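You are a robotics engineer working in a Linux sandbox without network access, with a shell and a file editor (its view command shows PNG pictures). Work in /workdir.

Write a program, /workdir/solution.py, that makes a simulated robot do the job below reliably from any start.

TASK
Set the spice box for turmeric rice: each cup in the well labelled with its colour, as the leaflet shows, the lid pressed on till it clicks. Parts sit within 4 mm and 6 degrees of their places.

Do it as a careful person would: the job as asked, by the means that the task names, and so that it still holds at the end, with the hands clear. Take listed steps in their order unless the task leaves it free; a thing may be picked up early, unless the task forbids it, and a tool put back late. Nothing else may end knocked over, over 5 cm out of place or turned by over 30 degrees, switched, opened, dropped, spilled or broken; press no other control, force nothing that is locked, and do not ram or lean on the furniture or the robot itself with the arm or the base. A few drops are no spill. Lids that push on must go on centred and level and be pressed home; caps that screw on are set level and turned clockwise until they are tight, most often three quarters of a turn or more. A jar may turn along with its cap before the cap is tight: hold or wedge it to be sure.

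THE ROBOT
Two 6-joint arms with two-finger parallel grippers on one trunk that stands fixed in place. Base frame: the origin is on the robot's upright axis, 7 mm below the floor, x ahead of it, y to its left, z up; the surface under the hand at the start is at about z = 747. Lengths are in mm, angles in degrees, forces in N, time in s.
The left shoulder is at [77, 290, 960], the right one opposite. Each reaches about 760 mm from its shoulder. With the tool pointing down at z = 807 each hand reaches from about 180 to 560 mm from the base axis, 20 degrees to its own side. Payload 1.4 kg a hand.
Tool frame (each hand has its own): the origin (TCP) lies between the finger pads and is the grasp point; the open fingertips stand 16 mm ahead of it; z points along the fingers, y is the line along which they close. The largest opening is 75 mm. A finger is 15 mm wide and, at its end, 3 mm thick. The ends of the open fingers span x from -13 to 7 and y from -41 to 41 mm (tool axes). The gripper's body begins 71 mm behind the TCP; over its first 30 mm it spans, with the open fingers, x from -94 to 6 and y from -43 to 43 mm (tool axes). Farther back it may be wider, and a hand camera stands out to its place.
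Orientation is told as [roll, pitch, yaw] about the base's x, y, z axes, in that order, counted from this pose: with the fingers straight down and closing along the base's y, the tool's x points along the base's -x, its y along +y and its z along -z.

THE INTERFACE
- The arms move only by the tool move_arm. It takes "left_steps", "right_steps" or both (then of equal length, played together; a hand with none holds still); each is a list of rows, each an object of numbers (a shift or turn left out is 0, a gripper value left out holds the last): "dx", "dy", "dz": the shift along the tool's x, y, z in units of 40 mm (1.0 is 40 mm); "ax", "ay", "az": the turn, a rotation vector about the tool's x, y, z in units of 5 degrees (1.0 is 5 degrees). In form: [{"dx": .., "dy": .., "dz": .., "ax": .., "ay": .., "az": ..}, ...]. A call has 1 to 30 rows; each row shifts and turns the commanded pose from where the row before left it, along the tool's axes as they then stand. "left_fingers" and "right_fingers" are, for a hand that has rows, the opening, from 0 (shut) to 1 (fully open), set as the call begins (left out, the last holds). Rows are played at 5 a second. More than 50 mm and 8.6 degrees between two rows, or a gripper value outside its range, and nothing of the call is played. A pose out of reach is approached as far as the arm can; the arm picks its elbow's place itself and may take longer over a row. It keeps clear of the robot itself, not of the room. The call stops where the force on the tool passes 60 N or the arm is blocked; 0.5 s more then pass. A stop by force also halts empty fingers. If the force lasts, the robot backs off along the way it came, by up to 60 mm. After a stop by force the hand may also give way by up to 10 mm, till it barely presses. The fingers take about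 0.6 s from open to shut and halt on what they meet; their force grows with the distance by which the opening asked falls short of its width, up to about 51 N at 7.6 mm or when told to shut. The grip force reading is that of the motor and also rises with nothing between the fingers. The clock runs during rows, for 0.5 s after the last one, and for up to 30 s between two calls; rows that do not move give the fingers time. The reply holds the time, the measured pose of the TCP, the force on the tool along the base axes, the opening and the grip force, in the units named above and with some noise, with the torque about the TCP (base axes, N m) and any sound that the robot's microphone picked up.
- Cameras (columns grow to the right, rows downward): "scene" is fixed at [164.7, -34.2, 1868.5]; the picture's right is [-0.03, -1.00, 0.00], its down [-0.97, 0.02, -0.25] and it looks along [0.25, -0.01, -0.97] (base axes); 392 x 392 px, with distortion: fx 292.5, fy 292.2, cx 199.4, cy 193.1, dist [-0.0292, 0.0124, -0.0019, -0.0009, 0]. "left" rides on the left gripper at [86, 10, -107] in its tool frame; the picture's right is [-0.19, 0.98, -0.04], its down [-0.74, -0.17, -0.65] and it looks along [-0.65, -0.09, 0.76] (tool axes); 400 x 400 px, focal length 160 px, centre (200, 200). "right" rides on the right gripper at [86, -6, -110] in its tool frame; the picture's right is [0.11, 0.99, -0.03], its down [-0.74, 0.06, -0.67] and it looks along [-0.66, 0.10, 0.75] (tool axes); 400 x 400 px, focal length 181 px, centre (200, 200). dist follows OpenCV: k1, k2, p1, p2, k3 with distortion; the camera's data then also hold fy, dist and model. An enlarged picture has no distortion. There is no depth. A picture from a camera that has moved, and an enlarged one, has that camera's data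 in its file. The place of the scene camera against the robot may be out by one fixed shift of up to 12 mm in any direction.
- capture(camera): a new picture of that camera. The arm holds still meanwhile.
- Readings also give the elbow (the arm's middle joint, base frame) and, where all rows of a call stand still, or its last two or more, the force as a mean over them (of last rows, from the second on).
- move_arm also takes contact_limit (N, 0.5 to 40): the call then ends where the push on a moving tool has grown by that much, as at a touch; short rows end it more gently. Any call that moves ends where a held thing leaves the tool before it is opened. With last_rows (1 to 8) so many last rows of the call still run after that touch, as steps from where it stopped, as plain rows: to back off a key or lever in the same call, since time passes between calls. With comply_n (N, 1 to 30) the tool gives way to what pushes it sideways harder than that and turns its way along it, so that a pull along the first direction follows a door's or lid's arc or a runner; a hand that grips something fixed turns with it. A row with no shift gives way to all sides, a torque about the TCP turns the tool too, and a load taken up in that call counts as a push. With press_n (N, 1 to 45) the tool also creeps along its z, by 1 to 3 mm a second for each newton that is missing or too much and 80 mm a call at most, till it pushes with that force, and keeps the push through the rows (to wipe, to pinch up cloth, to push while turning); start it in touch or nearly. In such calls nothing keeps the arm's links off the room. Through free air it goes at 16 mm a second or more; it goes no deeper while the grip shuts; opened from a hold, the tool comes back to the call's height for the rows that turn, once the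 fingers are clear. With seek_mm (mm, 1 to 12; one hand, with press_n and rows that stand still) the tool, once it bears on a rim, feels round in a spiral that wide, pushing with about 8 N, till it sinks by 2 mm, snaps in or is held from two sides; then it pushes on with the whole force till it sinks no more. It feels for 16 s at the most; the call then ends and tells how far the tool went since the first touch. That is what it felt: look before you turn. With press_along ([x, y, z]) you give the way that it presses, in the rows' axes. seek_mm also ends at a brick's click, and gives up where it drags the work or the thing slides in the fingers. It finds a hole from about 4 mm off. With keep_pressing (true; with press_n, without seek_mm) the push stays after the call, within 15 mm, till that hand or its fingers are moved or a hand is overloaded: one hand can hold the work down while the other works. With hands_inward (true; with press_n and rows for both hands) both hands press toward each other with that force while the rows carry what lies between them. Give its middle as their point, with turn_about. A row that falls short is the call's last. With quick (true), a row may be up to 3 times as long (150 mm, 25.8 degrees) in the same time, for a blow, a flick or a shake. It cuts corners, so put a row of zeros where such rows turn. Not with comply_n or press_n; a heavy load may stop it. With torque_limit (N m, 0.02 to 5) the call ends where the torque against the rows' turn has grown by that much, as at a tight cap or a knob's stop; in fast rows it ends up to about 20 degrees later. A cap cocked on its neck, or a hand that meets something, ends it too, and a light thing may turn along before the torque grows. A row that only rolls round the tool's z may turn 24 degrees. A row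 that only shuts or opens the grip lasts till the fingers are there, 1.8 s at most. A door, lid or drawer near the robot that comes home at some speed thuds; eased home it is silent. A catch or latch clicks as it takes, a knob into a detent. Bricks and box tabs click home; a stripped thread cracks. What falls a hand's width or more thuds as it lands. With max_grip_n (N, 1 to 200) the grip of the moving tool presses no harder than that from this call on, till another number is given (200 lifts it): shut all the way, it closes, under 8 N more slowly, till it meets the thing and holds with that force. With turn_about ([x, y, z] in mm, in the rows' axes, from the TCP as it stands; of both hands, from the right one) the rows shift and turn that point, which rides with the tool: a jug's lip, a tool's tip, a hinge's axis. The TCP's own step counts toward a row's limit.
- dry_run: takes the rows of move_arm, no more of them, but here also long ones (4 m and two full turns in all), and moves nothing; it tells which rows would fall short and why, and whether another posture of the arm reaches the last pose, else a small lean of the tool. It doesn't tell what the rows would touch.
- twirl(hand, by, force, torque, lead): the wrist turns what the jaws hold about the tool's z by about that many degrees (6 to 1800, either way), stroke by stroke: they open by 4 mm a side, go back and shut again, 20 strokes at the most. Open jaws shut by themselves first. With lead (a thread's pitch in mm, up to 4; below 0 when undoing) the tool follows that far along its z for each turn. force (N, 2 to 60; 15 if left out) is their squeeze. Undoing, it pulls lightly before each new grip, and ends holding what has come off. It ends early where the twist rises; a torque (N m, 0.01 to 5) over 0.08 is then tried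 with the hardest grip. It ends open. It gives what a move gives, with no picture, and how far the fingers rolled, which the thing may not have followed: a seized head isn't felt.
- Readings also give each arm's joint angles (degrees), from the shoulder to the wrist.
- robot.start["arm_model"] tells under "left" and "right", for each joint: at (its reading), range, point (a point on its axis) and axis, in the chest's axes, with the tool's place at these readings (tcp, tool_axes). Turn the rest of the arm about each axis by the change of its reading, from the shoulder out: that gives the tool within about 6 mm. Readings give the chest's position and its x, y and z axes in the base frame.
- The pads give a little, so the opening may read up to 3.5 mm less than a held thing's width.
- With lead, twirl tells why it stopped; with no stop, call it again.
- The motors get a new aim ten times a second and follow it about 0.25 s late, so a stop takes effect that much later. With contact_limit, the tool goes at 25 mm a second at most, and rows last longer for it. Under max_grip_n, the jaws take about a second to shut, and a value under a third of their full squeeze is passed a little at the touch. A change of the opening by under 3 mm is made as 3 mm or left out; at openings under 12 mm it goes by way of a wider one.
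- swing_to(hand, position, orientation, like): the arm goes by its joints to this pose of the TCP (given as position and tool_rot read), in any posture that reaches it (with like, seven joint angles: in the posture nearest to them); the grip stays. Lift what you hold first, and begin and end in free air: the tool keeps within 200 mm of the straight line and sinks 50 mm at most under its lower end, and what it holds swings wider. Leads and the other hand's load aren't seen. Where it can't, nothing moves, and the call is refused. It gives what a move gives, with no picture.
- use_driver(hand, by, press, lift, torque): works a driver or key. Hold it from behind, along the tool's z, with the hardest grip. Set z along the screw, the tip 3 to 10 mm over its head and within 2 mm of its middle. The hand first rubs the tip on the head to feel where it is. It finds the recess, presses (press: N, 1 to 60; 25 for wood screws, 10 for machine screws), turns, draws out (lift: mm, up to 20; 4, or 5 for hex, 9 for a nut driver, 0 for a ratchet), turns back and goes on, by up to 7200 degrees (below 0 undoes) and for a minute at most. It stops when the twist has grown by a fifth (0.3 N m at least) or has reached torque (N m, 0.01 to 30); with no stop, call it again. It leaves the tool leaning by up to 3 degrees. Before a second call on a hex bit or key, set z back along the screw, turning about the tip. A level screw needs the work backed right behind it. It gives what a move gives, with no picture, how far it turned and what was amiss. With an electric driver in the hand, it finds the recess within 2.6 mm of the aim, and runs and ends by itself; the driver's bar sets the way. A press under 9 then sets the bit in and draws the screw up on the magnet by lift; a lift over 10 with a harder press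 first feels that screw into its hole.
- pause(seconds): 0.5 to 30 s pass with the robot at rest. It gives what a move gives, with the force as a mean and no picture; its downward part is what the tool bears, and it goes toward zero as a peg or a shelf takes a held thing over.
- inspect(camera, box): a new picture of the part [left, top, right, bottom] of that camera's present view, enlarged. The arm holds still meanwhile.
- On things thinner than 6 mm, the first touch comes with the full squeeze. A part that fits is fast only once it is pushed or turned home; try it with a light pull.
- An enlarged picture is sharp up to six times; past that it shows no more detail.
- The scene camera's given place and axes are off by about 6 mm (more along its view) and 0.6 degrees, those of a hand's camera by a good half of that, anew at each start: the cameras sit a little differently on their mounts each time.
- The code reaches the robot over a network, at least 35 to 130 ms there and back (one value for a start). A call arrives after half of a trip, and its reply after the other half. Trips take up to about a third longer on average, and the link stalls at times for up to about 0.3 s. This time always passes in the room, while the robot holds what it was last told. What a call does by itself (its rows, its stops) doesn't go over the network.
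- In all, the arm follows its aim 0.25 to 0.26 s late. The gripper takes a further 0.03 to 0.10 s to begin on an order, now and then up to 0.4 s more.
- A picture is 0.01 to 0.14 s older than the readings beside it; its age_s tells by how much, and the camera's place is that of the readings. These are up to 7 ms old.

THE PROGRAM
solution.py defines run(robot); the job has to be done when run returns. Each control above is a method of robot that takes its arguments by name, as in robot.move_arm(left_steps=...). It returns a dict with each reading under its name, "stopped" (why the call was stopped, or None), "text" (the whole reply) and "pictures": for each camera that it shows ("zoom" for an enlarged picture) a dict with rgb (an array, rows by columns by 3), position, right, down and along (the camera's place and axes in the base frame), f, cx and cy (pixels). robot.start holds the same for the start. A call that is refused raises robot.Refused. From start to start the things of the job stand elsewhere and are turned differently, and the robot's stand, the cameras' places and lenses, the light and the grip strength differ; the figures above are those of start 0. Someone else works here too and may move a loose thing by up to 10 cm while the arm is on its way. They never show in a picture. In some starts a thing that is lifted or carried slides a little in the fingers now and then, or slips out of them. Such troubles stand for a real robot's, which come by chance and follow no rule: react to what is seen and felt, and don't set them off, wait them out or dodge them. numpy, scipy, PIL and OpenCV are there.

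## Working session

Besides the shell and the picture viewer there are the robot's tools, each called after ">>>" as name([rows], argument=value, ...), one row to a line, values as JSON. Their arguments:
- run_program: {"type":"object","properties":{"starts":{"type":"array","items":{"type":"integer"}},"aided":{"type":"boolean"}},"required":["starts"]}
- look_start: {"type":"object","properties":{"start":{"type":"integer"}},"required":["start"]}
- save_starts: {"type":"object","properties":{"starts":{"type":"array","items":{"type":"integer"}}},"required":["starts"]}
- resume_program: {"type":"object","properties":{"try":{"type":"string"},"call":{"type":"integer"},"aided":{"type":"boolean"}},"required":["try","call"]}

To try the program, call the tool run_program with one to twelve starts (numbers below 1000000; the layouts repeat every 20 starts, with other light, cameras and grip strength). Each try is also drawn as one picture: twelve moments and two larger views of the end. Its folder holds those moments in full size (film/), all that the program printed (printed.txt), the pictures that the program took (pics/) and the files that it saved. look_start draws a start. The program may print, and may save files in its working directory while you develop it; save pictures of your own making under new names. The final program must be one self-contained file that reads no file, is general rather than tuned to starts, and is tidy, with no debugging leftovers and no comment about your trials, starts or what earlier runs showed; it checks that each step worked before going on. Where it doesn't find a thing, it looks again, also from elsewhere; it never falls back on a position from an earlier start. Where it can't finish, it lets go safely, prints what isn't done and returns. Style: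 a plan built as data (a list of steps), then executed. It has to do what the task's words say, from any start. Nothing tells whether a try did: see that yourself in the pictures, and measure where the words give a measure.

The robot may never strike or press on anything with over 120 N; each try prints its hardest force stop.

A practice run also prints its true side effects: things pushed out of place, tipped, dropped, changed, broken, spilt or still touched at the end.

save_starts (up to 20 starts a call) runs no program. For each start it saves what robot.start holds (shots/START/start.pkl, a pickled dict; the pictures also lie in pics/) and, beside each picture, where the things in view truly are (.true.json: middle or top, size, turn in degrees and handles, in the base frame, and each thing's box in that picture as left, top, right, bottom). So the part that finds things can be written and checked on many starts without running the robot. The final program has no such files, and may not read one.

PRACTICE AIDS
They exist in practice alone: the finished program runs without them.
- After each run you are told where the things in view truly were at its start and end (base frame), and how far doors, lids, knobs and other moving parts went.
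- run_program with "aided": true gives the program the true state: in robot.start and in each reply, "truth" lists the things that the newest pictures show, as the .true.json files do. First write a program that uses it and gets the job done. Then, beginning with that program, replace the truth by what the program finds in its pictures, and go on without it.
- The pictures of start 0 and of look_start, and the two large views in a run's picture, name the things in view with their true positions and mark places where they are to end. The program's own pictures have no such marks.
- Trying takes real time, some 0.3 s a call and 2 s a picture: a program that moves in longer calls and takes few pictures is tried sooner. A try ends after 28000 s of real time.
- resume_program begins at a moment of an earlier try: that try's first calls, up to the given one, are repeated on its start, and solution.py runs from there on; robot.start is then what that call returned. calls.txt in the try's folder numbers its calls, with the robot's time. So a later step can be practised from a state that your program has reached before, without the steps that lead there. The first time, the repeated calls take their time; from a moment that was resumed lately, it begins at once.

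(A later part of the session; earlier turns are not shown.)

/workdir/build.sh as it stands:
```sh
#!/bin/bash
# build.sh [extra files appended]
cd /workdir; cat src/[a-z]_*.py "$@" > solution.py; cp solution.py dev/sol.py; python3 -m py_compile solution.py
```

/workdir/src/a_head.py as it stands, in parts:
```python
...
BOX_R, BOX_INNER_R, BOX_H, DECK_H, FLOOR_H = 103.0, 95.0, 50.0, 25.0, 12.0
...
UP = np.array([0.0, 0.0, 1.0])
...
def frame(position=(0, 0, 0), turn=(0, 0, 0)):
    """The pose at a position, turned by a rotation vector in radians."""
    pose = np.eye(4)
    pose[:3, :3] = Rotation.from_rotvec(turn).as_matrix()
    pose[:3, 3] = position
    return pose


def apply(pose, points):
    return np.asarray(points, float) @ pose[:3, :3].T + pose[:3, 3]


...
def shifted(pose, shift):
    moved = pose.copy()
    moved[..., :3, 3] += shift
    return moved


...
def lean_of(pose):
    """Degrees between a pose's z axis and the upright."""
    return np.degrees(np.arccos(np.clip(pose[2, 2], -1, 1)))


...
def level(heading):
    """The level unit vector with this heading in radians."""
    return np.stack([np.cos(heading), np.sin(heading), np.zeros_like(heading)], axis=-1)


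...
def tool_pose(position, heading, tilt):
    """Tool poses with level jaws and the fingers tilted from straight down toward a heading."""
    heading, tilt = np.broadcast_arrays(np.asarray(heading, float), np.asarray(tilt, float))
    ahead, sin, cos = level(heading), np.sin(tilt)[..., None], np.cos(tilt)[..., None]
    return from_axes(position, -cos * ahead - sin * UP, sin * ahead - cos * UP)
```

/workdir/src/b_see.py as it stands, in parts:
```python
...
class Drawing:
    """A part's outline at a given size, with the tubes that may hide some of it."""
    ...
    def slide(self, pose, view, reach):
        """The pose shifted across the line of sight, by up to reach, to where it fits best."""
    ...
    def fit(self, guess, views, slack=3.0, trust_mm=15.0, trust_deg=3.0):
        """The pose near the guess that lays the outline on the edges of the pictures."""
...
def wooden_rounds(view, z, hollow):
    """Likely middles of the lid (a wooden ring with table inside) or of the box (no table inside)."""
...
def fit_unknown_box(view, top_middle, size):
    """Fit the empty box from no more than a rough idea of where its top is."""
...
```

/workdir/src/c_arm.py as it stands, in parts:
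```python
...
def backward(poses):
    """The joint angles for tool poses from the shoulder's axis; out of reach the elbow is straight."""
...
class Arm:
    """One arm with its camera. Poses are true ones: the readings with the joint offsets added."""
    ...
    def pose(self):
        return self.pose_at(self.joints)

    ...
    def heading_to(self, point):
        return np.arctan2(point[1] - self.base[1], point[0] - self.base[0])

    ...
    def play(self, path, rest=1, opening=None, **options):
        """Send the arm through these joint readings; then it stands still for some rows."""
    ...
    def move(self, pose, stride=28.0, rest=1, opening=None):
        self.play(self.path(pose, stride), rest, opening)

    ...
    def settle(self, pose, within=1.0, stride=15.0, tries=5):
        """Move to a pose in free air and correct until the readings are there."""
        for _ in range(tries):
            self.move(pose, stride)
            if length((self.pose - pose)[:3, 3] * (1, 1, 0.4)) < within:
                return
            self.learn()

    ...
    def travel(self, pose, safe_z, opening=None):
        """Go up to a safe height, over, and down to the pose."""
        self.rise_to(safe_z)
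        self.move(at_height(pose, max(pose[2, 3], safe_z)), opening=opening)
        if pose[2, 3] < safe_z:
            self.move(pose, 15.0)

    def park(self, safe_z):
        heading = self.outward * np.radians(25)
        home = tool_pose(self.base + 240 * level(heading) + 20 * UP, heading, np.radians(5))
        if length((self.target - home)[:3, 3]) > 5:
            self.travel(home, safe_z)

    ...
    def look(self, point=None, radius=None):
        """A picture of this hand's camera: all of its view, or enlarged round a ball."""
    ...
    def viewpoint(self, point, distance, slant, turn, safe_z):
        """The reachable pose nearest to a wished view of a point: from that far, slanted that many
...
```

```bash
cd /workdir && cat dev/base.py dev/t1.py mont.py; python3 tab.py | head -40
```

```text
import time, pickle
import numpy as np, cv2
from scipy.spatial.transform import Rotation as Rot
DOWN=np.diag([-1.,1.,-1.])
def R_of(rpy): return Rot.from_euler('xyz',rpy,degrees=True).as_matrix()@DOWN
def rpy_of(R): return Rot.from_matrix(R@DOWN).as_euler('xyz',degrees=True)
def pose(r,h): return np.array(r[h+'_position'],float),R_of(r[h+'_tool_rot'])
def rows(p0,R0,p1,R1,step=30,astep=6,n=None):
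    rv=Rot.from_matrix(R0.T@R1).as_rotvec()
    if n is None: n=int(max(1,np.ceil(np.linalg.norm(p1-p0)/step),np.ceil(np.degrees(np.linalg.norm(rv))/astep)))
    out=[];R=R0
    for i in range(n):
        d=R.T@(p1-p0)/n/40; a=np.degrees(rv)/n/5
        out.append(dict(dx=d[0],dy=d[1],dz=d[2],ax=a[0],ay=a[1],az=a[2]))
        R=R@Rot.from_rotvec(rv/n).as_matrix()
    return [{k:float(v) for k,v in o.items()} for o in out]
def proj(c,P):
    d=np.asarray(P,float)-c['position']
    z=d@c['along']; x=d@c['right']/z; y=d@c['down']/z
    if 'dist' in c:
        k1,k2,p1,p2,k3=c['dist']; r2=x*x+y*y; g=1+k1*r2+k2*r2*r2+k3*r2**3
        x,y=x*g+2*p1*x*y+p2*(r2+2*x*x),y*g+p1*(r2+2*y*y)+2*p2*x*y
    return np.stack([c['cx']+c['f']*x,c['cy']+c.get('fy',c['f'])*y],-1)
def zoom(robot,name,c,P,rad):
    u=proj(c,P); s=c['f']*rad/((np.asarray(P)-c['position'])@c['along'])
    W=392 if name=='scene' else 400
    s=min(s,W/2-1); u=np.clip(u,s,W-s)
    return robot.inspect(camera=name,box=[int(u[0]-s),int(u[1]-s),int(u[0]+s),int(u[1]+s)])
class A:
    def __init__(s,robot):
        s.robot=robot; s.r=robot.start; s.cmd={h:pose(s.r,h) for h in('left','right')}
    def go(s,h,p,rpy,fingers=None,step=30,astep=6,n=None,verbose=True,hold=0,**kw):
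        p=np.array(p,float);R=R_of(rpy)
        rw=rows(*s.cmd[h],p,R,step,astep,n)+[{'dx':0.}]*hold
        t=time.time()
        while rw:
            a={h+'_steps':rw[:30]}; rw=rw[30:]
            if fingers is not None: a[h+'_fingers']=fingers
            s.r=s.robot.move_arm(**a,**kw)
        s.cmd[h]=(p,R)
        if verbose: print('t %.1f'%s.r['time'],h,'cmd',p.round(1),np.round(rpy,1),'err',(pose(s.r,h)[0]-p).round(1),(np.array(s.r[h+'_tool_rot'])-rpy).round(1),'F',s.r[h+'_contact_force'],'w',s.r[h+'_width'],'q',s.r[h+'_joint angles'],s.r['stopped'],'real %.1f'%(time.time()-t))
        return s.r
def truth(r):
    t=r['truth']; t=t['things'] if isinstance(t,dict) else t
    return {x['name']:x for x in t}
from sol import *
import sol,pickle,time
class FakeRobot:
    def __init__(s,start): s.start=start
d=pickle.load(open('../runs/006_start40/data.pkl','rb'));rb=FakeRobot(d['start'])
arms={h:Arm(rb,h) for h in('left','right')}
def view(e,key='cam'):
    a=arms[e['h']];a.read(dict(e['read'],text=''));a.joints=backward(shifted(given_pose(e[key])@inverse(a.mount),-a.base))
    return View(e[key],a.pose@a.mount@a.mount_error,a.pose,a.opening)
print(np.abs(arms['left'].pose-arms['left'].motor_pose).max())
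S=[];box=None
for e in d['log'][:21]:
    t=time.time();v=view(e);c=wooden_rounds(v,795,False);f=fit_unknown_box(v,c[0],1.0)
    if box is None: box=f.pose
    k=np.round(turn_between(f.pose,box)[2]/np.radians(60));p=f.pose@frame(turn=k*np.radians(60)*UP)
    S.append(Sighting(arms[e['h']],arms[e['h']].joints,inverse(v.camera)@p,1.0))
    print('%.2f(%.1fs)'%(f.support,time.time()-t),end=' ')
print(np.round(label_tints(view(d['log'][0]),box,1.0),2))
for sub in (S,[S[i] for i in(0,5,8,11,15,17,19,20)]):
  for s,sp in((1,.1),(52.2/48,.002)):
    b,size,w=calibrate(list(arms.values()),sub,box,s,sp);print(b[:3,3].round(1),size*206,w)
    for a in arms.values(): print('   ',np.degrees(a.offsets).round(1),(a.mount[:3,:3]@a.mount_error[:3,3]).round(1))
size=52.2/48
for e in d['log'][21:27]:
    v=view(e,'zoom');g=frame([552,-134,751]) if e['tag'][0]!='lift' else v.tool@held
    D=Drawing(cup_outline,size);f=D.fit(D.slide(g,v,20),[v],3,15,8);held=inverse(v.tool)@f.pose
    m=D.matches(f.pose,v,.4);loc=apply(inverse(f.pose),m[:,:3])/size;r=length(loc[:,:2]);mm=m[:,6]/length(m[:,3:6])
    print(e['tag'],f.pose[:3,3].round(1),'%.2f lean %.1f'%(f.support,lean_of(f.pose)),'top in tool',apply(held,UP*35*size).round(1),[np.median(mm[k]).round(2) for k in(r<23.5,(r>23.5)&(loc[:,2]>34),loc[:,2]<2,(loc[:,2]>2)&(loc[:,2]<34))],spice_tint(v,f.pose,size).round(2))
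d=pickle.load(open('../runs/007_start40/data.pkl','rb'))
for e in d['log'][:3]:
    v=view(e);D=Drawing(lid_outline,size);print(wooden_rounds(v,760,True))
    f=D.fit(D.slide(frame([512,390,747]),v,20),[v],5,15,3)
    m=D.matches(f.pose,v,1.5);loc=apply(inverse(f.pose),m[:,:3])/size;r=length(loc[:,:2]);mm=m[:,6]/length(m[:,3:6])
    print(f.pose[:3,3].round(1),'%.2f lean %.1f'%(f.support,lean_of(f.pose)),[np.percentile(mm[k],[20,50,80]).round(2) for k in(r<95,(r>95)&(loc[:,2]>9),loc[:,2]<9) if k.any()])
import sys
from PIL import Image, ImageDraw
out=sys.argv[1]; n=int(sys.argv[2]); sz=int(sys.argv[3]); fs=sys.argv[4:]
W=Image.new('RGB',(sz*n,sz*((len(fs)+n-1)//n)))
for i,f in enumerate(fs):
    im=Image.open(f).convert('RGB'); k=sz/max(im.size); im=im.resize((int(im.size[0]*k),int(im.size[1]*k)),Image.LANCZOS)
    ImageDraw.Draw(im).text((3,3),'/'.join([p for p in f.split('/') if p not in('runs','pics','shots')])[-44:],fill=(255,255,0))
    W.paste(im,((i%n)*sz,(i//n)*sz))
W.save(out)
0 box [470.0, 100.0, 774.0] 224.0 162.0 [747.0, 801.0] lid [512.0, 390.0] tray [474.0, -224.0] 258.0 n 7 cup [52.0, 52.0, 38.0] mind 66 leaf None
    R->box 573 L->box 456 L->lid 461 R->cups 312..519 L->cups 563..759 chest [-0.1, -0.1, 960.0] [302.8, 138.0, 974.5] [258.4, -469.6, 1000.8] {'napkin'}
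    cam [ 164.7  -34.2 1868.5] 292.5 (392, 392, 3) radial 160.5 181.1 (400, 400, 3) False [60.0, 300.0, -40.9] [60.0, -300.0, -40.9]
1 box [456.0, 39.0, 773.0] 223.0 97.0 [746.0, 800.0] lid [560.0, 361.0] tray [494.0, -265.0] 248.0 n 7 cup [52.0, 52.0, 38.0] mind 64 leaf None
    R->box 521 L->box 474 L->lid 504 R->cups 337..540 L->cups 595..823 chest [-0.1, 0.1, 959.9] [271.6, 44.9, 974.2] [238.8, -494.4, 972.7] {'napkin'}
    cam [  24.8  285.5 2157. ] 457.5 (392, 392, 3) radial 162.7 168.8 (400, 400, 3) False [60.0, 300.0, -40.9] [60.0, -300.0, -40.9]
2 box [435.0, 93.0, 761.0] 226.0 -62.0 [734.0, 788.0] lid [488.0, 387.0] tray [0, 0] 0 n 7 cup [53.0, 53.0, 38.0] mind 65 leaf None
    R->box 543 L->box 428 L->lid 437 R->cups 401..596 L->cups 563..766 chest [-0.0, -0.0, 960.0] [258.5, 84.9, 1007.6] [260.0, -465.0, 960.3] {'napkin'}
    cam [ 139.8 -393.4 2126. ] 515.7 (392, 392, 3) radial 179.8 182.2 (400, 400, 3) False [60.0, 300.0, -40.9] [60.0, -300.0, -40.9]
3 box [470.0, 71.0, 762.0] 216.0 -51.0 [736.0, 788.0] lid [569.0, 380.0] tray [528.0, -230.0] 264.0 n 7 cup [50.0, 50.0, 36.0] mind 66 leaf None
    R->box 553 L->box 470 L->lid 515 R->cups 380..554 L->cups 604..818 chest [0.1, 0.0, 959.8] [321.6, 89.7, 962.8] [252.6, -475.3, 997.2] {'napkin'}
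    cam [ 245.8 -225.2 1842.2] 397.2 (392, 392, 3) radial 158.0 178.6 (400, 400, 3) False [60.0, 300.0, -40.9] [60.0, -300.0, -40.9]
4 box [416.0, 198.0, 768.0] 203.0 143.0 [743.0, 793.0] lid [382.0, 533.0] tray [0, 0] 0 n 7 cup [47.0, 47.0, 34.0] mind 65 leaf [770.0, 252.0, 876.0]
    R->box 612 L->box 370 L->lid 397 R->cups 448..638 L->cups 512..756 chest [-0.0, 0.0, 959.8] [351.9, 265.7, 968.8] [300.0, -397.4, 968.0] {'napkin'}
    cam [ 142.9 -366.6 1738.4] 428.2 (392, 392, 3) radial 175.5 181.8 (400, 400, 3) False [60.0, 300.0, -40.9] [60.0, -300.0, -40.9]
5 box [466.0, 34.0, 758.0] 205.0 -38.0 [733.0, 783.0] lid [561.0, 341.0] tray [498.0, -273.0] 271.0 n 7 cup [48.0, 48.0, 34.0] mind 66 leaf None
    R->box 526 L->box 485 L->lid 503 R->cups 338..517 L->cups 608..851 chest [-0.1, -0.0, 960.0] [319.5, 96.9, 959.8] [300.9, -549.8, 960.0] {'napkin'}
    cam [  71.7 -113.9 2210. ] 514.0 (392, 392, 3) radial 193.1 156.1 (400, 400, 3) False [60.0, 300.0, -40.9] [60.0, -300.0, -40.9]
6 box [537.0, 84.0, 775.0] 212.0 176.0 [749.0, 801.0] lid [478.0, 439.0] tray [528.0, -239.0] 247.0 n 7 cup [50.0, 50.0, 36.0] mind 72 leaf None
    R->box 612 L->box 524 L->lid 441 R->cups 376..554 L->cups 618..815 chest [0.0, 0.1, 960.0] [312.9, 112.6, 975.5] [257.3, -470.4, 974.0] {'napkin'}
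    cam [ 214.6   84.7 1914.1] 338.7 (392, 392, 3) radial 165.2 178.3 (400, 400, 3) False [60.0, 300.0, -40.9] [60.0, -300.0, -40.9]
7 box [498.0, 128.0, 764.0] 199.0 -9.0 [740.0, 788.0] lid [674.0, 389.0] tray [507.0, -183.0] 243.0 n 7 cup [46.0, 46.0, 33.0] mind 65 leaf None
    R->box 612 L->box 471 L->lid 620 R->cups 350..538 L->cups 555..778 chest [0.1, -0.0, 960.0] [255.7, 93.5, 1017.7] [348.1, -184.6, 965.1] {'napkin'}
    cam [ 297.6  276.7 1772.8] 379.7 (392, 392, 3) radial 180.7 180.3 (400, 400, 3) False [60.0, 300.0, -40.9] [60.0, -300.0, -40.9]
8 box [625.0, 33.0, 766.0] 211.0 -119.0 [740.0, 792.0] lid [598.0, 344.0] tray [550.0, -260.0] 260.0 n 7 cup [49.0, 49.0, 35.0] mind 70 leaf None
    R->box 656 L->box 625 L->lid 540 R->cups 359..605 L->cups 652..824 chest [-0.1, 0.0, 959.9] [265.2, 59.9, 967.4] [242.3, -487.0, 966.2] {'napkin'}
    cam [ 249.2   -2.  1891.7] 341.8 (392, 392, 3) radial 191.9 184.0 (400, 400, 3) False [60.0, 300.0, -40.9] [60.0, -300.0, -40.9]
9 box [514.0, 54.0, 773.0] 210.0 -109.0 [748.0, 799.0] lid [595.0, 390.0] tray [561.0, -291.0] 255.0 n 7 cup [49.0, 49.0, 35.0] mind 72 leaf None
    R->box 576 L->box 516 L->lid 543 R->cups 413..594 L->cups 646..884 chest [0.1, 0.2, 960.0] [267.6, 57.3, 974.6] [231.5, -498.2, 973.6] {'napkin'}
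    cam [ 184.9  663.1 1631.2] 356.7 (392, 392, 3) radial 186.7 184.0 (400, 400, 3) False [60.0, 300.0, -40.9] [60.0, -300.0, -40.9]
10 box [542.0, -22.0, 755.0] 204.0 -91.0 [730.0, 780.0] lid [576.0, 233.0] tray [483.0, -259.0] 248.0 n 7 cup [48.0, 48.0, 34.0] mind 65 leaf None
    R->box 556 L->box 580 L->lid 520 R->cups 329..524 L->cups 598..791 chest [0.0, -0.1, 960.0] [271.2, 34.5, 997.8] [326.6, -221.1, 955.1] {'napkin'}
    cam [ 293.4  195.3 1747.8] 356.2 (392, 392, 3) radial 192.3 190.1 (400, 400, 3) False [60.0, 300.0, -40.9] [60.0, -300.0, -40.9]
11 box [445.0, 179.0, 775.0] 205.0 151.0 [750.0, 800.0] lid [414.0, 534.0] tray [0, 0] 0 n 7 cup [48.0, 48.0, 34.0] mind 76 leaf None
    R->box 615 L->box 404 L->lid 424 R->cups 433..621 L->cups 529..756 chest [-0.2, 0.1, 960.0] [311.7, 242.6, 1023.5] [285.4, -427.0, 973.1] {'napkin'}
    cam [ 191.9   30.  1912.8] 293.2 (392, 392, 3) radial 162.7 167.3 (400, 400, 3) False [60.0, 300.0, -40.9] [60.0, -300.0, -40.9]
12 box [445.0, 211.0, 756.0] 206.0 -164.0 [731.0, 781.0] lid [523.0, 515.0] tray [0, 0] 0 n 7 cup [48.0, 48.0, 35.0] mind 64 leaf None
    R->box 640 L->box 395 L->lid 510 R->cups 436..622 L->cups 460..659 chest [0.1, 0.1, 960.0] [286.8, 270.3, 957.0] [299.7, -403.1, 956.2] {'napkin'}
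    cam [ 199.1   29.8 1866.3] 326.7 (392, 392, 3) radial 193.9 177.6 (400, 400, 3) False [60.0, 300.0, -40.9] [60.0, -300.0, -40.9]
13 box [580.0, 77.0, 758.0] 200.0 -13.0 [734.0, 783.0] lid [498.0, 384.0] tray [513.0, -208.0] 246.0 n 7 cup [47.0, 47.0, 34.0] mind 63 leaf None
```

```bash
cd /workdir && python3 tab.py | tail -21 | grep -v cam; cat dev/e3.py dev/e4.py; ls runs/006_start40 runs/006_start40/pics | head -60
```

```text
13 box [580.0, 77.0, 758.0] 200.0 -13.0 [734.0, 783.0] lid [498.0, 384.0] tray [513.0, -208.0] 246.0 n 7 cup [47.0, 47.0, 34.0] mind 63 leaf None
    R->box 642 L->box 566 L->lid 446 R->cups 382..548 L->cups 557..770 chest [-0.0, -0.0, 960.1] [316.0, 105.1, 960.2] [350.7, -181.5, 959.8] {'napkin'}
14 box [518.0, 99.0, 760.0] 200.0 -10.0 [735.0, 784.0] lid [390.0, 417.0] tray [528.0, -201.0] 246.0 n 7 cup [47.0, 47.0, 34.0] mind 63 leaf None
    R->box 607 L->box 500 L->lid 350 R->cups 389..582 L->cups 571..792 chest [0.1, -0.0, 960.0] [259.1, 90.6, 1022.4] [372.8, -198.7, 960.9] {'napkin'}
15 box [549.0, 51.0, 762.0] 201.0 -122.0 [737.0, 786.0] lid [590.0, 329.0] tray [524.0, -254.0] 276.0 n 7 cup [47.0, 47.0, 34.0] mind 62 leaf None
    R->box 602 L->box 549 L->lid 531 R->cups 370..551 L->cups 607..824 chest [-0.0, 0.0, 960.0] [265.8, 66.4, 1010.2] [246.6, -486.6, 961.6] {'napkin'}
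16 box [537.0, 84.0, 758.0] 213.0 -93.0 [732.0, 784.0] lid [491.0, 465.0] tray [547.0, -236.0] 259.0 n 7 cup [50.0, 50.0, 36.0] mind 66 leaf None
    R->box 612 L->box 524 L->lid 462 R->cups 391..579 L->cups 599..823 chest [-0.1, -0.2, 959.9] [313.4, 115.9, 959.2] [253.6, -473.3, 958.0] {'napkin'}
17 box [443.0, 38.0, 776.0] 230.0 82.0 [748.0, 804.0] lid [406.0, 377.0] tray [0, 0] 0 n 7 cup [54.0, 54.0, 39.0] mind 68 leaf None
    R->box 511 L->box 464 L->lid 354 R->cups 436..619 L->cups 631..840 chest [-0.2, -0.1, 960.0] [266.4, 62.8, 976.6] [241.3, -485.6, 975.1] {'napkin'}
18 box [562.0, 14.0, 761.0] 211.0 -95.0 [735.0, 787.0] lid [634.0, 289.0] tray [492.0, -238.0] 250.0 n 7 cup [49.0, 49.0, 36.0] mind 68 leaf None
    R->box 592 L->box 578 L->lid 574 R->cups 336..520 L->cups 579..810 chest [0.2, 0.1, 960.0] [312.8, 118.3, 960.9] [359.0, -239.4, 960.7] {'napkin'}
19 box [541.0, -41.0, 770.0] 226.0 -72.0 [743.0, 798.0] lid [609.0, 269.0] tray [468.0, -326.0] 241.0 n 7 cup [53.0, 53.0, 38.0] mind 66 leaf None
    R->box 546 L->box 590 L->lid 550 R->cups 312..506 L->cups 645..839 chest [0.0, -0.2, 959.9] [270.1, 44.5, 970.1] [226.9, -503.8, 991.9] {'napkin'}
def run(robot):
    a=A(robot); T=truth(robot.start); log=[]
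    def snap(h,tag,P=None,rad=None):
        r=robot.capture(camera=h); c=r['pictures'][h]
        e=dict(tag=tag,h=h,cam=c,read={k:v for k,v in a.r.items() if k.startswith(h)},T=truth(r))
        if P is not None: e['zoom']=zoom(robot,h,c,P,rad)['pictures']['zoom']
        log.append(e)
    B=np.array(T['spice box']['centre']); top=T['spice box']['foot_top_z'][1]
    def view(h,tilt,yaw,back,z):
        sh=np.array([60,300 if h=='left' else -300]); d=B[:2]-sh; az=np.degrees(np.arctan2(d[1],d[0]))+yaw
        p=B[:2]-back*np.array([np.cos(np.radians(az)),np.sin(np.radians(az))])
        a.go(h,[p[0],p[1],top+z],[0,-tilt,az],verbose=False,hold=1); snap(h,(tilt,yaw,back,z))
    for v in [(0,0,20,150),(-10,0,50,90),(0,0,50,70),(0,0,20,60),(20,0,20,60),(30,0,0,60),(20,0,20,60),(20,45,20,60),(20,90,20,60),(0,90,20,60),(0,0,20,60),(0,-80,20,60),(20,-80,20,60),(20,-40,20,60),(20,0,-50,60)]: view('left',*v)
    a.go('left',[224,415,980],[0,0,35])
    for v in [(10,0,100,150),(0,0,130,70),(20,0,60,60),(30,0,0,60),(20,30,60,60),(20,-30,60,60)]: view('right',*v)
    C=np.array(T['chilli powder cup']['centre']); ct=T['chilli powder cup']['foot_top_z'][1]
    az=np.degrees(np.arctan2(C[1]+300,C[0]-60))
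    for z in (100,60,30):
        a.go('right',[C[0],C[1],ct+z],[0,-22,az],hold=1); snap('right',('cup',z),[C[0],C[1],ct-10],70)
    a.go('right',[C[0],C[1],ct-8],[0,-22,az],hold=1,step=8); snap('right',('cup',-8),[C[0],C[1],ct-10],60)
    a.go('right',[C[0],C[1],ct-8],[0,-22,az],fingers=0,max_grip_n=20); print(a.r['right_grip_force']);snap('right',('grip',-8),[C[0],C[1],ct-10],50)
    a.go('right',[C[0],C[1],ct+60],[0,-22,az],hold=1,step=10); snap('right',('lift',60),[C[0],C[1],ct+58],50)
    print(log[-1]['T'].get('chilli powder cup'))
    a.go('right',[B[0]-30,B[1]-30,ct+60],[0,-22,44],hold=1,step=15); snap('right',('over',60))
    print(log[-1]['T'].get('chilli powder cup'))
    a.go('right',[C[0],C[1],ct+60],[0,-22,az],hold=1,step=15)
    a.go('right',[C[0],C[1],ct-8],[0,-22,az],hold=1,step=8)
    a.go('right',[C[0],C[1],ct-8],[0,-22,az],fingers=1)
    a.go('right',[C[0],C[1],ct+60],[0,-22,az],hold=1,step=15)
    pickle.dump(dict(log=log,T=T,start={k:v for k,v in robot.start.items()}),open('data.pkl','wb'))
def run(robot):
    a=A(robot); T=truth(robot.start); log=[]
    def snap(h,tag,P=None,rad=None):
        r=robot.capture(camera=h); c=r['pictures'][h]
        e=dict(tag=tag,h=h,cam=c,read={k:v for k,v in a.r.items() if k.startswith(h)},T=truth(r))
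        if P is not None: e['zoom']=zoom(robot,h,c,P,rad)['pictures']['zoom']
        log.append(e); return e['T']
    def tr(n):
        t=truth(a.r).get(n); print('     ',n,t and (t['centre'],t['tilt'],t['yaw'],t['foot_top_z']),[l for l in a.r['text'].split('\n') if not l.startswith(('left_','right_','chest','left joints'))]); return t
    B=np.array(T['spice box']['centre']); top=T['spice box']['foot_top_z'][1]
    L=np.array(T['spice box lid']['centre']); lt=T['spice box lid']['foot_top_z'][1]
    h='left';o=[0,-15,10]
    a.go(h,[L[0]-30,L[1],lt+100],o,hold=1);snap(h,'lid')
    a.go(h,[L[0],L[1],lt+40],o,hold=1);snap(h,'lid',[L[0],L[1],lt-15],40)
    a.go(h,[L[0],L[1],lt-14],o,hold=1,step=8);snap(h,'lid',[L[0],L[1],lt-15],40)
    a.go(h,[L[0],L[1],lt-14],o,fingers=0,max_grip_n=200);print(a.r['left_grip_force']);snap(h,'grip',[L[0],L[1],lt-15],40);tr('spice box lid')
    a.go(h,[L[0],L[1],lt+90],o,hold=1,step=8);snap(h,'lift');t=tr('spice box lid')
    o=[0,-15,-20]
    p=np.array([B[0],B[1],lt+90])
    a.go(h,p,o,hold=1,step=15);snap(h,'over');t=tr('spice box lid')
    a.go('right',[380,-100,880],[0,-30,60]);snap('right','side',B+[0,0,50],140)
    for dz in(-10,-8,0):
        p[:2]+=B[:2]-t['centre'][:2];p[2]+=dz
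        a.go(h,p,o,hold=1,step=15);snap(h,'over');t=tr('spice box lid')
    for dz in(-10,-10,-10):
        p[2]+=dz
        a.go(h,p,o,hold=1,step=5);snap(h,'down');t=tr('spice box lid')
    snap('right','side',B+[0,0,30],140)
    for f in(10,20,30,42):
        a.go(h,p,o,hold=12,press_n=f);snap(h,'press');t=tr('spice box lid');tr('spice box')
    snap('right','side',B+[0,0,30],140)
    a.cmd[h]=pose(a.r,h)
    a.go(h,p,o,hold=1,fingers=1)
    a.go(h,p+[0,0,80],o,hold=1);snap(h,'done');t=tr('spice box lid')
    pickle.dump(dict(log=log,T=T),open('data.pkl','wb'))
runs/006_start40:
calls.txt
data.pkl
film
film.png
pics
printed.txt
solution.py

runs/006_start40/pics:
000_left.json
000_left.png
000_right.json
000_right.png
000_scene.json
000_scene.png
002_left.json
002_left.png
004_left.json
004_left.png
006_left.json
006_left.png
009_left.json
009_left.png
011_left.json
011_left.png
013_left.json
013_left.png
015_left.json
015_left.png
018_left.json
018_left.png
020_left.json
020_left.png
022_left.json
022_left.png
025_left.json
025_left.png
027_left.json
027_left.png
030_left.json
030_left.png
032_left.json
032_left.png
034_left.json
034_left.png
038_right.json
038_right.png
041_right.json
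041_right.png
043_right.json
043_right.png
045_right.json
045_right.png
048_right.json
048_right.png
050_right.json
050_right.png
053_right.json
053_right.png
```

View /workdir/start0/pics/000_scene.png

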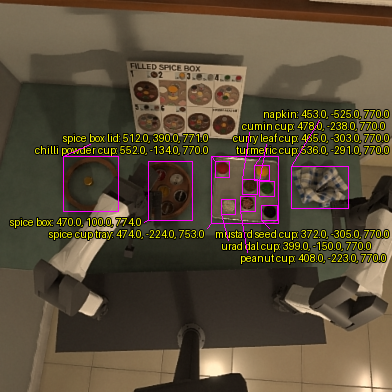

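```bash
cd /workdir && ls runs/006_start40/pics/*.png | tail -22 && python3 mont.py /tmp/m.png 4 400 runs/006_start40/pics/002_left.png runs/006_start40/pics/038_right.png $(ls runs/006_start40/pics/*.png | tail -14 | head -14 | tail -13 | sed -n '1p;2p;5p;6p;7p;8p;10p;11p;12p;13p')
```

```text
runs/006_start40/pics/030_left.png
runs/006_start40/pics/032_left.png
runs/006_start40/pics/034_left.png
runs/006_start40/pics/038_right.png
runs/006_start40/pics/041_right.png
runs/006_start40/pics/043_right.png
runs/006_start40/pics/045_right.png
runs/006_start40/pics/048_right.png
runs/006_start40/pics/050_right.png
runs/006_start40/pics/053_right.png
runs/006_start40/pics/054_zoom.png
runs/006_start40/pics/056_right.png
runs/006_start40/pics/057_zoom.png
runs/006_start40/pics/059_right.png
runs/006_start40/pics/060_zoom.png
runs/006_start40/pics/062_right.png
runs/006_start40/pics/063_zoom.png
runs/006_start40/pics/066_right.png
runs/006_start40/pics/067_zoom.png
runs/006_start40/pics/069_right.png
runs/006_start40/pics/070_zoom.png
runs/006_start40/pics/073_right.png
```

View /tmp/m.png

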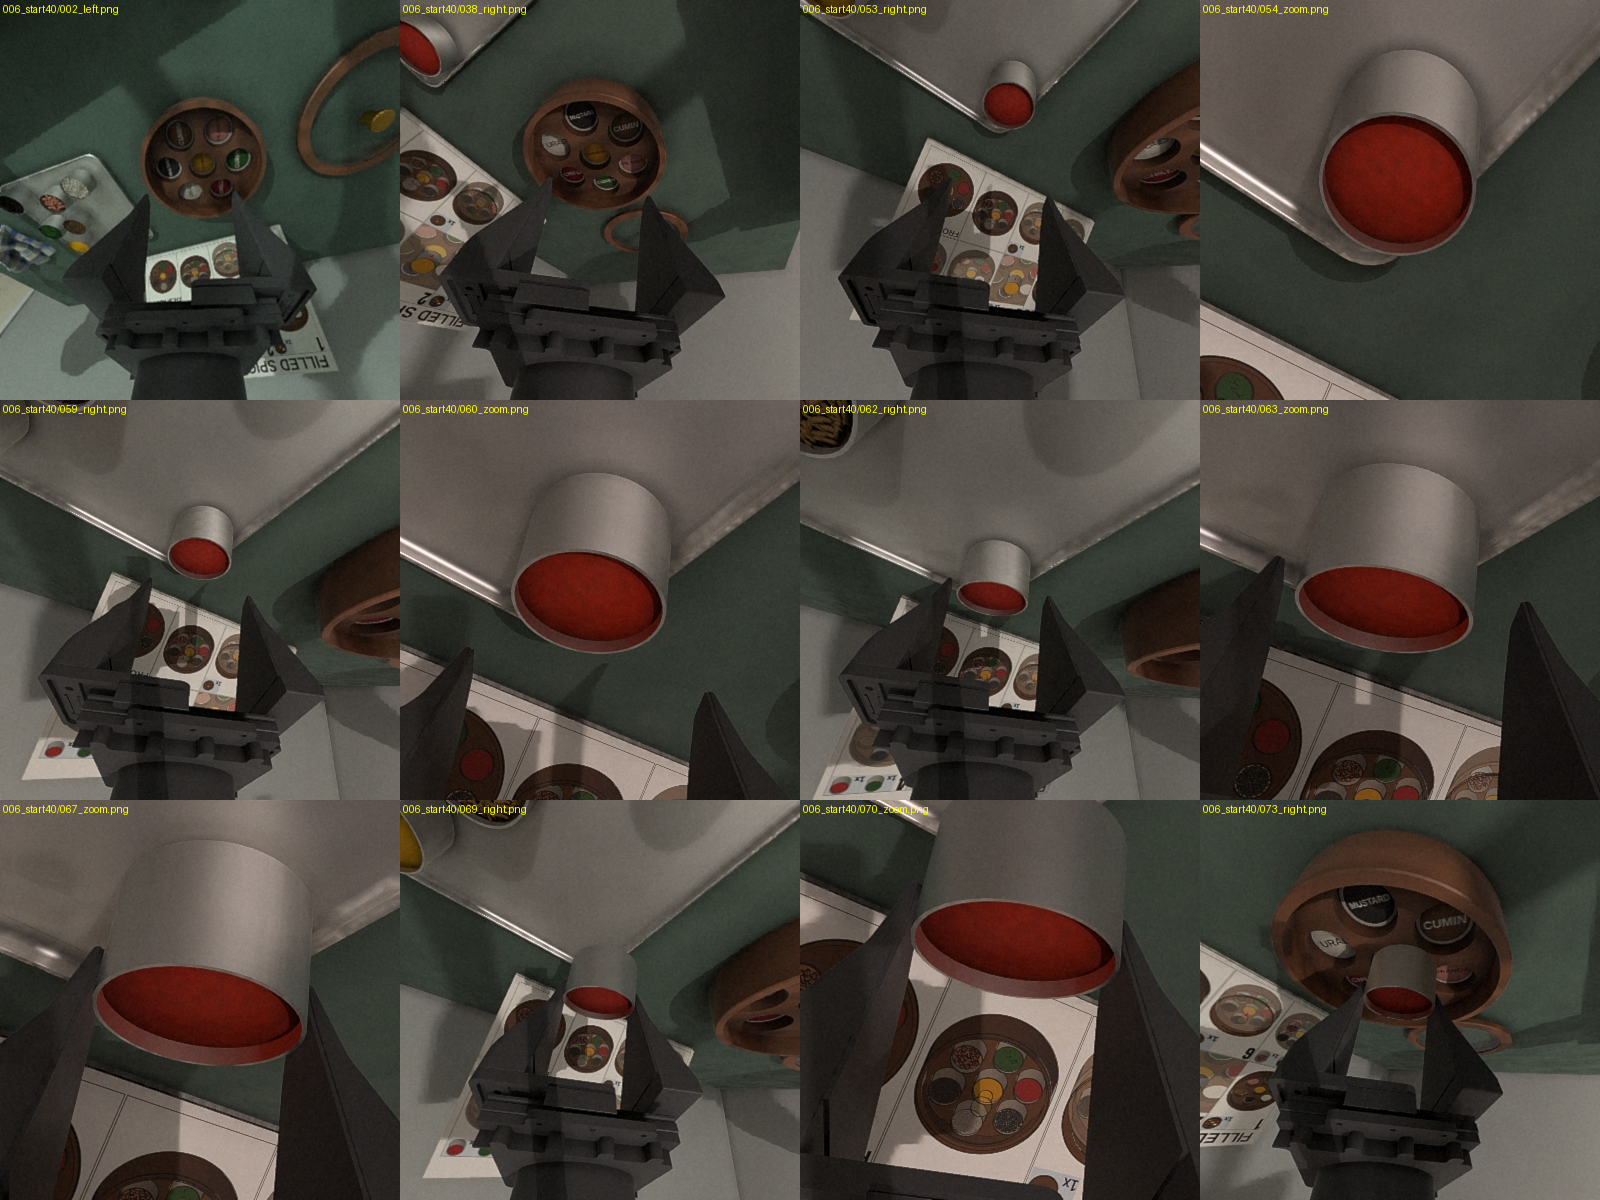

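```bash
cd /workdir && cat > dev/e5.py <<'EOF'

import pickle
def truth(r):
    t=r['truth']; t=t['things'] if isinstance(t,dict) else t
    return {x['name']:x for x in t}
def run(robot):
    T=truth(robot.start)
    L,R=Arm(robot,'left'),Arm(robot,'right')
    R.park(950)
    B=np.array(T['spice box']['centre']); top=T['spice box']['foot_top_z'][1]; size=T['spice box']['size'][0]/206
    h=L.heading_to(B)
    log=[]
    def rec(tag): log.append((tag,backward(shifted(L.aim,-L.base)),L.joints.copy(),L.force.copy()))
    p=L.base+480*level(h); p[2]=900
    L.travel(tool_pose(p,h,np.radians(15)),930); rec('big')
    for i in range(2):
        L.play([],1); rec('rest')
    for s in [1]*7+[-1]*12+[1]*8:
        L.play([L.goal+s*np.radians([.12,.12,.12,.25,.25,.25])],1); rec('step')
    for i in range(2):
        L.play([],5); rec('rest')
    for d in ([0,0,20],[0,0,-20],[0,0,-20],[20,0,0],[-20,0,0],[0,20,0],[0,-20,0]):
        L.move(shifted(L.target,d),10); rec('move')
        L.play([],3); rec('rest')
    pickle.dump(log,open('log.pkl','wb'))
    L.travel(L.viewpoint(B,260,30,0,880),900)
    v=L.look(); f=fit_unknown_box(v,wooden_rounds(v,795,False)[0],size); print(f.support,f.pose[:3,3],lean_of(f.pose))
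    c=f.pose[:3,3]+BOX_H*size*UP
    fix=frame(turn=np.cross(UP,f.pose[:3,2]))
    P=fix@tool_pose((0,0,0),h,np.radians(24)); P[:3,3]=c-68*size*level(h)+40*UP
    L.travel(P,880); L.settle(P,2)
    v=L.look(); D=Drawing(box_outline,size); f=D.fit(D.slide(f.pose,v,25),[v],6); print(f.support,f.pose[:3,3],lean_of(f.pose))
    P[:3,3]=apply(f.pose,BOX_H*size*UP)-72*size*fix[:3,:3]@level(h)+0*UP
    L.move(P,8)
    for i in range(6):
        P=shifted(P,-22*level(h)); L.move(P,8)
        t=truth(robot.capture(camera='left'))['spice box']
        print((L.pose-P)[:3,3].round(1),L.force,t['centre'],t['yaw'],t['tilt'])
    L.move(shifted(P,15*level(h)),8)
    L.park(900)
EOF
./build.sh dev/e5.py; python3 -c "
import json;print(json.load(open('shots/8/pics/000_left.true.json')))" | cut -c1-1500
```

```text
{'time_s': 0.0, 'things': [{'name': 'spice box', 'centre': [625.0, 33.0, 766.0], 'size': [211.0, 211.0, 51.0], 'yaw': -119.0, 'tilt': 0, 'foot_top_z': [740.0, 792.0], 'box': [166, 217, 246, 279]}, {'name': 'turmeric cup', 'centre': [467.0, -231.0, 763.0], 'size': [49.0, 49.0, 35.0], 'yaw': -133.0, 'tilt': 0, 'foot_top_z': [745.0, 780.0], 'box': [65, 218, 94, 243]}, {'name': 'mustard seed cup', 'centre': [419.0, -293.0, 763.0], 'size': [49.0, 49.0, 35.0], 'yaw': 154.0, 'tilt': 0, 'foot_top_z': [745.0, 780.0], 'box': [21, 208, 57, 235]}, {'name': 'urad dal cup', 'centre': [661.0, -235.0, 763.0], 'size': [49.0, 49.0, 35.0], 'yaw': -2.0, 'tilt': 0, 'foot_top_z': [745.0, 780.0]}, {'name': 'chilli powder cup', 'centre': [571.0, -347.0, 763.0], 'size': [49.0, 49.0, 35.0], 'yaw': 2.0, 'tilt': 0, 'foot_top_z': [745.0, 780.0], 'box': [48, 252, 75, 274]}, {'name': 'curry leaf cup', 'centre': [502.0, -335.0, 763.0], 'size': [49.0, 49.0, 35.0], 'yaw': 152.0, 'tilt': 0, 'foot_top_z': [745.0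, 780.0], 'box': [32, 235, 63, 259]}, {'name': 'peanut cup', 'centre': [516.0, -166.0, 763.0], 'size': [49.0, 49.0, 35.0], 'yaw': -30.0, 'tilt': 0, 'foot_top_z': [745.0, 780.0]}, {'name': 'cumin cup', 'centre': [551.0, -243.0, 763.0], 'size': [49.0, 49.0, 35.0], 'yaw': -45.0, 'tilt': 0, 'foot_top_z': [745.0, 780.0]}, {'name': 'spice box lid', 'centre': [598.0, 344.0, 763.0], 'size': [211.0, 211.0, 44.0], 'yaw': 39.0, 'tilt': 0, 'foot_top_z': [741.0, 785.0], 'box': [292, 184, 365, 239]}, {'name': 'napkin'
```

>>> run_program(starts=[8,13], aided=true)

```text
start 8: the program ran to its end; ended at 81 s after 72 calls; force stops 0; side effects: none; picture: runs/008_start8/film.png
truly, at the start (base frame, mm): spice box middle [625.0, 33.0, 766.0], turned -119.0 degrees; turmeric cup middle [467.0, -231.0, 763.0], turned -133.0 degrees; mustard seed cup middle [419.0, -293.0, 763.0], turned 154.0 degrees; urad dal cup middle [661.0, -235.0, 763.0], turned -2.0 degrees; chilli powder cup middle [571.0, -347.0, 763.0], turned 2.0 degrees; curry leaf cup middle [502.0, -335.0, 763.0], turned 152.0 degrees; peanut cup middle [516.0, -166.0, 763.0], turned -30.0 degrees; cumin cup middle [551.0, -243.0, 763.0], turned -45.0 degrees; spice box lid middle [598.0, 344.0, 763.0], turned 39.0 degrees; napkin middle [456.0, -531.0, 763.0], its own corners [[462.0, -513.0, 741.0], [421.0, -625.0, 749.0], [453.0, -650.0, 741.0], [559.0, -437.0, 741.0]], 30% lying open; spice cup tray middle [550.0, -260.0, 747.0], turned -117.0 degrees
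truly, at the end (base frame, mm): spice box middle [651.0, 105.0, 766.0], turned -119.0 degrees; turmeric cup middle [467.0, -231.0, 763.0], turned -133.0 degrees; mustard seed cup middle [419.0, -293.0, 763.0], turned 154.0 degrees; urad dal cup middle [661.0, -235.0, 763.0], turned -2.0 degrees; chilli powder cup middle [571.0, -347.0, 763.0], turned 2.0 degrees; curry leaf cup middle [502.0, -335.0, 763.0], turned 152.0 degrees; peanut cup middle [516.0, -166.0, 763.0], turned -30.0 degrees; cumin cup middle [551.0, -243.0, 763.0], turned -45.0 degrees; spice box lid middle [598.0, 344.0, 763.0], turned 39.0 degrees; napkin middle [456.0, -531.0, 763.0], its own corners [[462.0, -513.0, 741.0], [421.0, -625.0, 749.0], [453.0, -650.0, 741.0], [559.0, -437.0, 741.0]], 30% lying open; spice cup tray middle [550.0, -260.0, 747.0], turned -117.0 degrees
0.8053429398907761 [625.08197418  23.84117004 739.33590965] 0.9467969735103721
0.3257582614824298 [649.65808975  33.20965972 742.87183286] 3.445650902726539
[-0.1 -0.9 -4.1] [ 4.7 -2.3 -0.1] [652.0, 105.0, 766.0] -119.0 0
[ 3.6 -2.9 -2.3] [ 4.4 -2.5 -1.2] [652.0, 105.0, 766.0] -119.0 0
[18.6 -8.5  6.2] [ 4.9 -2.8 -0.6] [651.0, 105.0, 766.0] -119.0 0
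[26.1 -9.9 14.2] [ 4.1 -1.   1.7] [651.0, 105.0, 766.0] -119.0 0
[ 2.2 -0.7 -1.9] [ 3.1 -0.7 -0.2] [651.0, 105.0, 766.0] -119.0 0
[ 0.4 -0.3 -3.4] [ 2.7 -1.  -0.5] [651.0, 105.0, 766.0] -119.0 0

start 13: the program ran to its end; ended at 80 s after 72 calls; force stops 0; side effects: none; picture: runs/008_start13/film.png
truly, at the start (base frame, mm): spice box middle [580.0, 77.0, 758.0], turned -13.0 degrees; turmeric cup middle [523.0, -210.0, 755.0], turned 83.0 degrees; mustard seed cup middle [442.0, -106.0, 755.0], turned -29.0 degrees; urad dal cup middle [589.0, -158.0, 755.0], turned 24.0 degrees; chilli powder cup middle [440.0, -262.0, 755.0], turned -110.0 degrees; curry leaf cup middle [575.0, -272.0, 755.0], turned -150.0 degrees; peanut cup middle [496.0, -293.0, 755.0], turned 45.0 degrees; cumin cup middle [454.0, -201.0, 755.0], turned 135.0 degrees; spice box lid middle [498.0, 384.0, 755.0], turned -176.0 degrees; spice cup tray middle [513.0, -208.0, 740.0], turned -99.0 degrees; napkin middle [488.0, -486.0, 757.0], its own corners [[490.0, -467.0, 735.0], [469.0, -585.0, 742.0], [505.0, -604.0, 735.0], [573.0, -376.0, 735.0]], 30% lying open
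truly, at the end (base frame, mm): spice box middle [574.0, 79.0, 758.0], turned -14.0 degrees; turmeric cup middle [523.0, -210.0, 755.0], turned 83.0 degrees; mustard seed cup middle [442.0, -106.0, 755.0], turned -29.0 degrees; urad dal cup middle [589.0, -158.0, 755.0], turned 24.0 degrees; chilli powder cup middle [440.0, -262.0, 755.0], turned -110.0 degrees; curry leaf cup middle [575.0, -272.0, 755.0], turned -150.0 degrees; peanut cup middle [496.0, -293.0, 755.0], turned 45.0 degrees; cumin cup middle [454.0, -201.0, 755.0], turned 135.0 degrees; spice box lid middle [498.0, 384.0, 755.0], turned -176.0 degrees; napkin middle [488.0, -486.0, 757.0], its own corners [[490.0, -467.0, 735.0], [469.0, -585.0, 742.0], [505.0, -604.0, 735.0], [573.0, -376.0, 735.0]], 30% lying open; spice cup tray middle [513.0, -208.0, 740.0], turned -99.0 degrees
0.8917204059452754 [579.41389092  65.87397258 736.13889669] 1.7968084222386584
0.8571100655121243 [579.43571832  69.60066638 736.45255089] 1.8454469346791622
[14.5 -5.5  4.8] [ 3.7 -1.9 -1.2] [580.0, 77.0, 758.0] -13.0 0
[ 25.6 -10.2  11.4] [ 6.1 -2.8 -1. ] [577.0, 78.0, 758.0] -14.0 0
[ 9.  -2.5  7.1] [ 1.1 -0.6  0.4] [574.0, 79.0, 758.0] -14.0 0
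[ 0.5  0.9 -2.4] [ 1.9 -0.8 -1.2] [574.0, 79.0, 758.0] -14.0 0
[-0.6  0.  -2.9] [ 6.  -1.8 -3.6] [574.0, 79.0, 758.0] -14.0 0
[-0.4  1.  -2.5] [ 2.5 -1.1 -0.5] [574.0, 79.0, 758.0] -14.0 0
```

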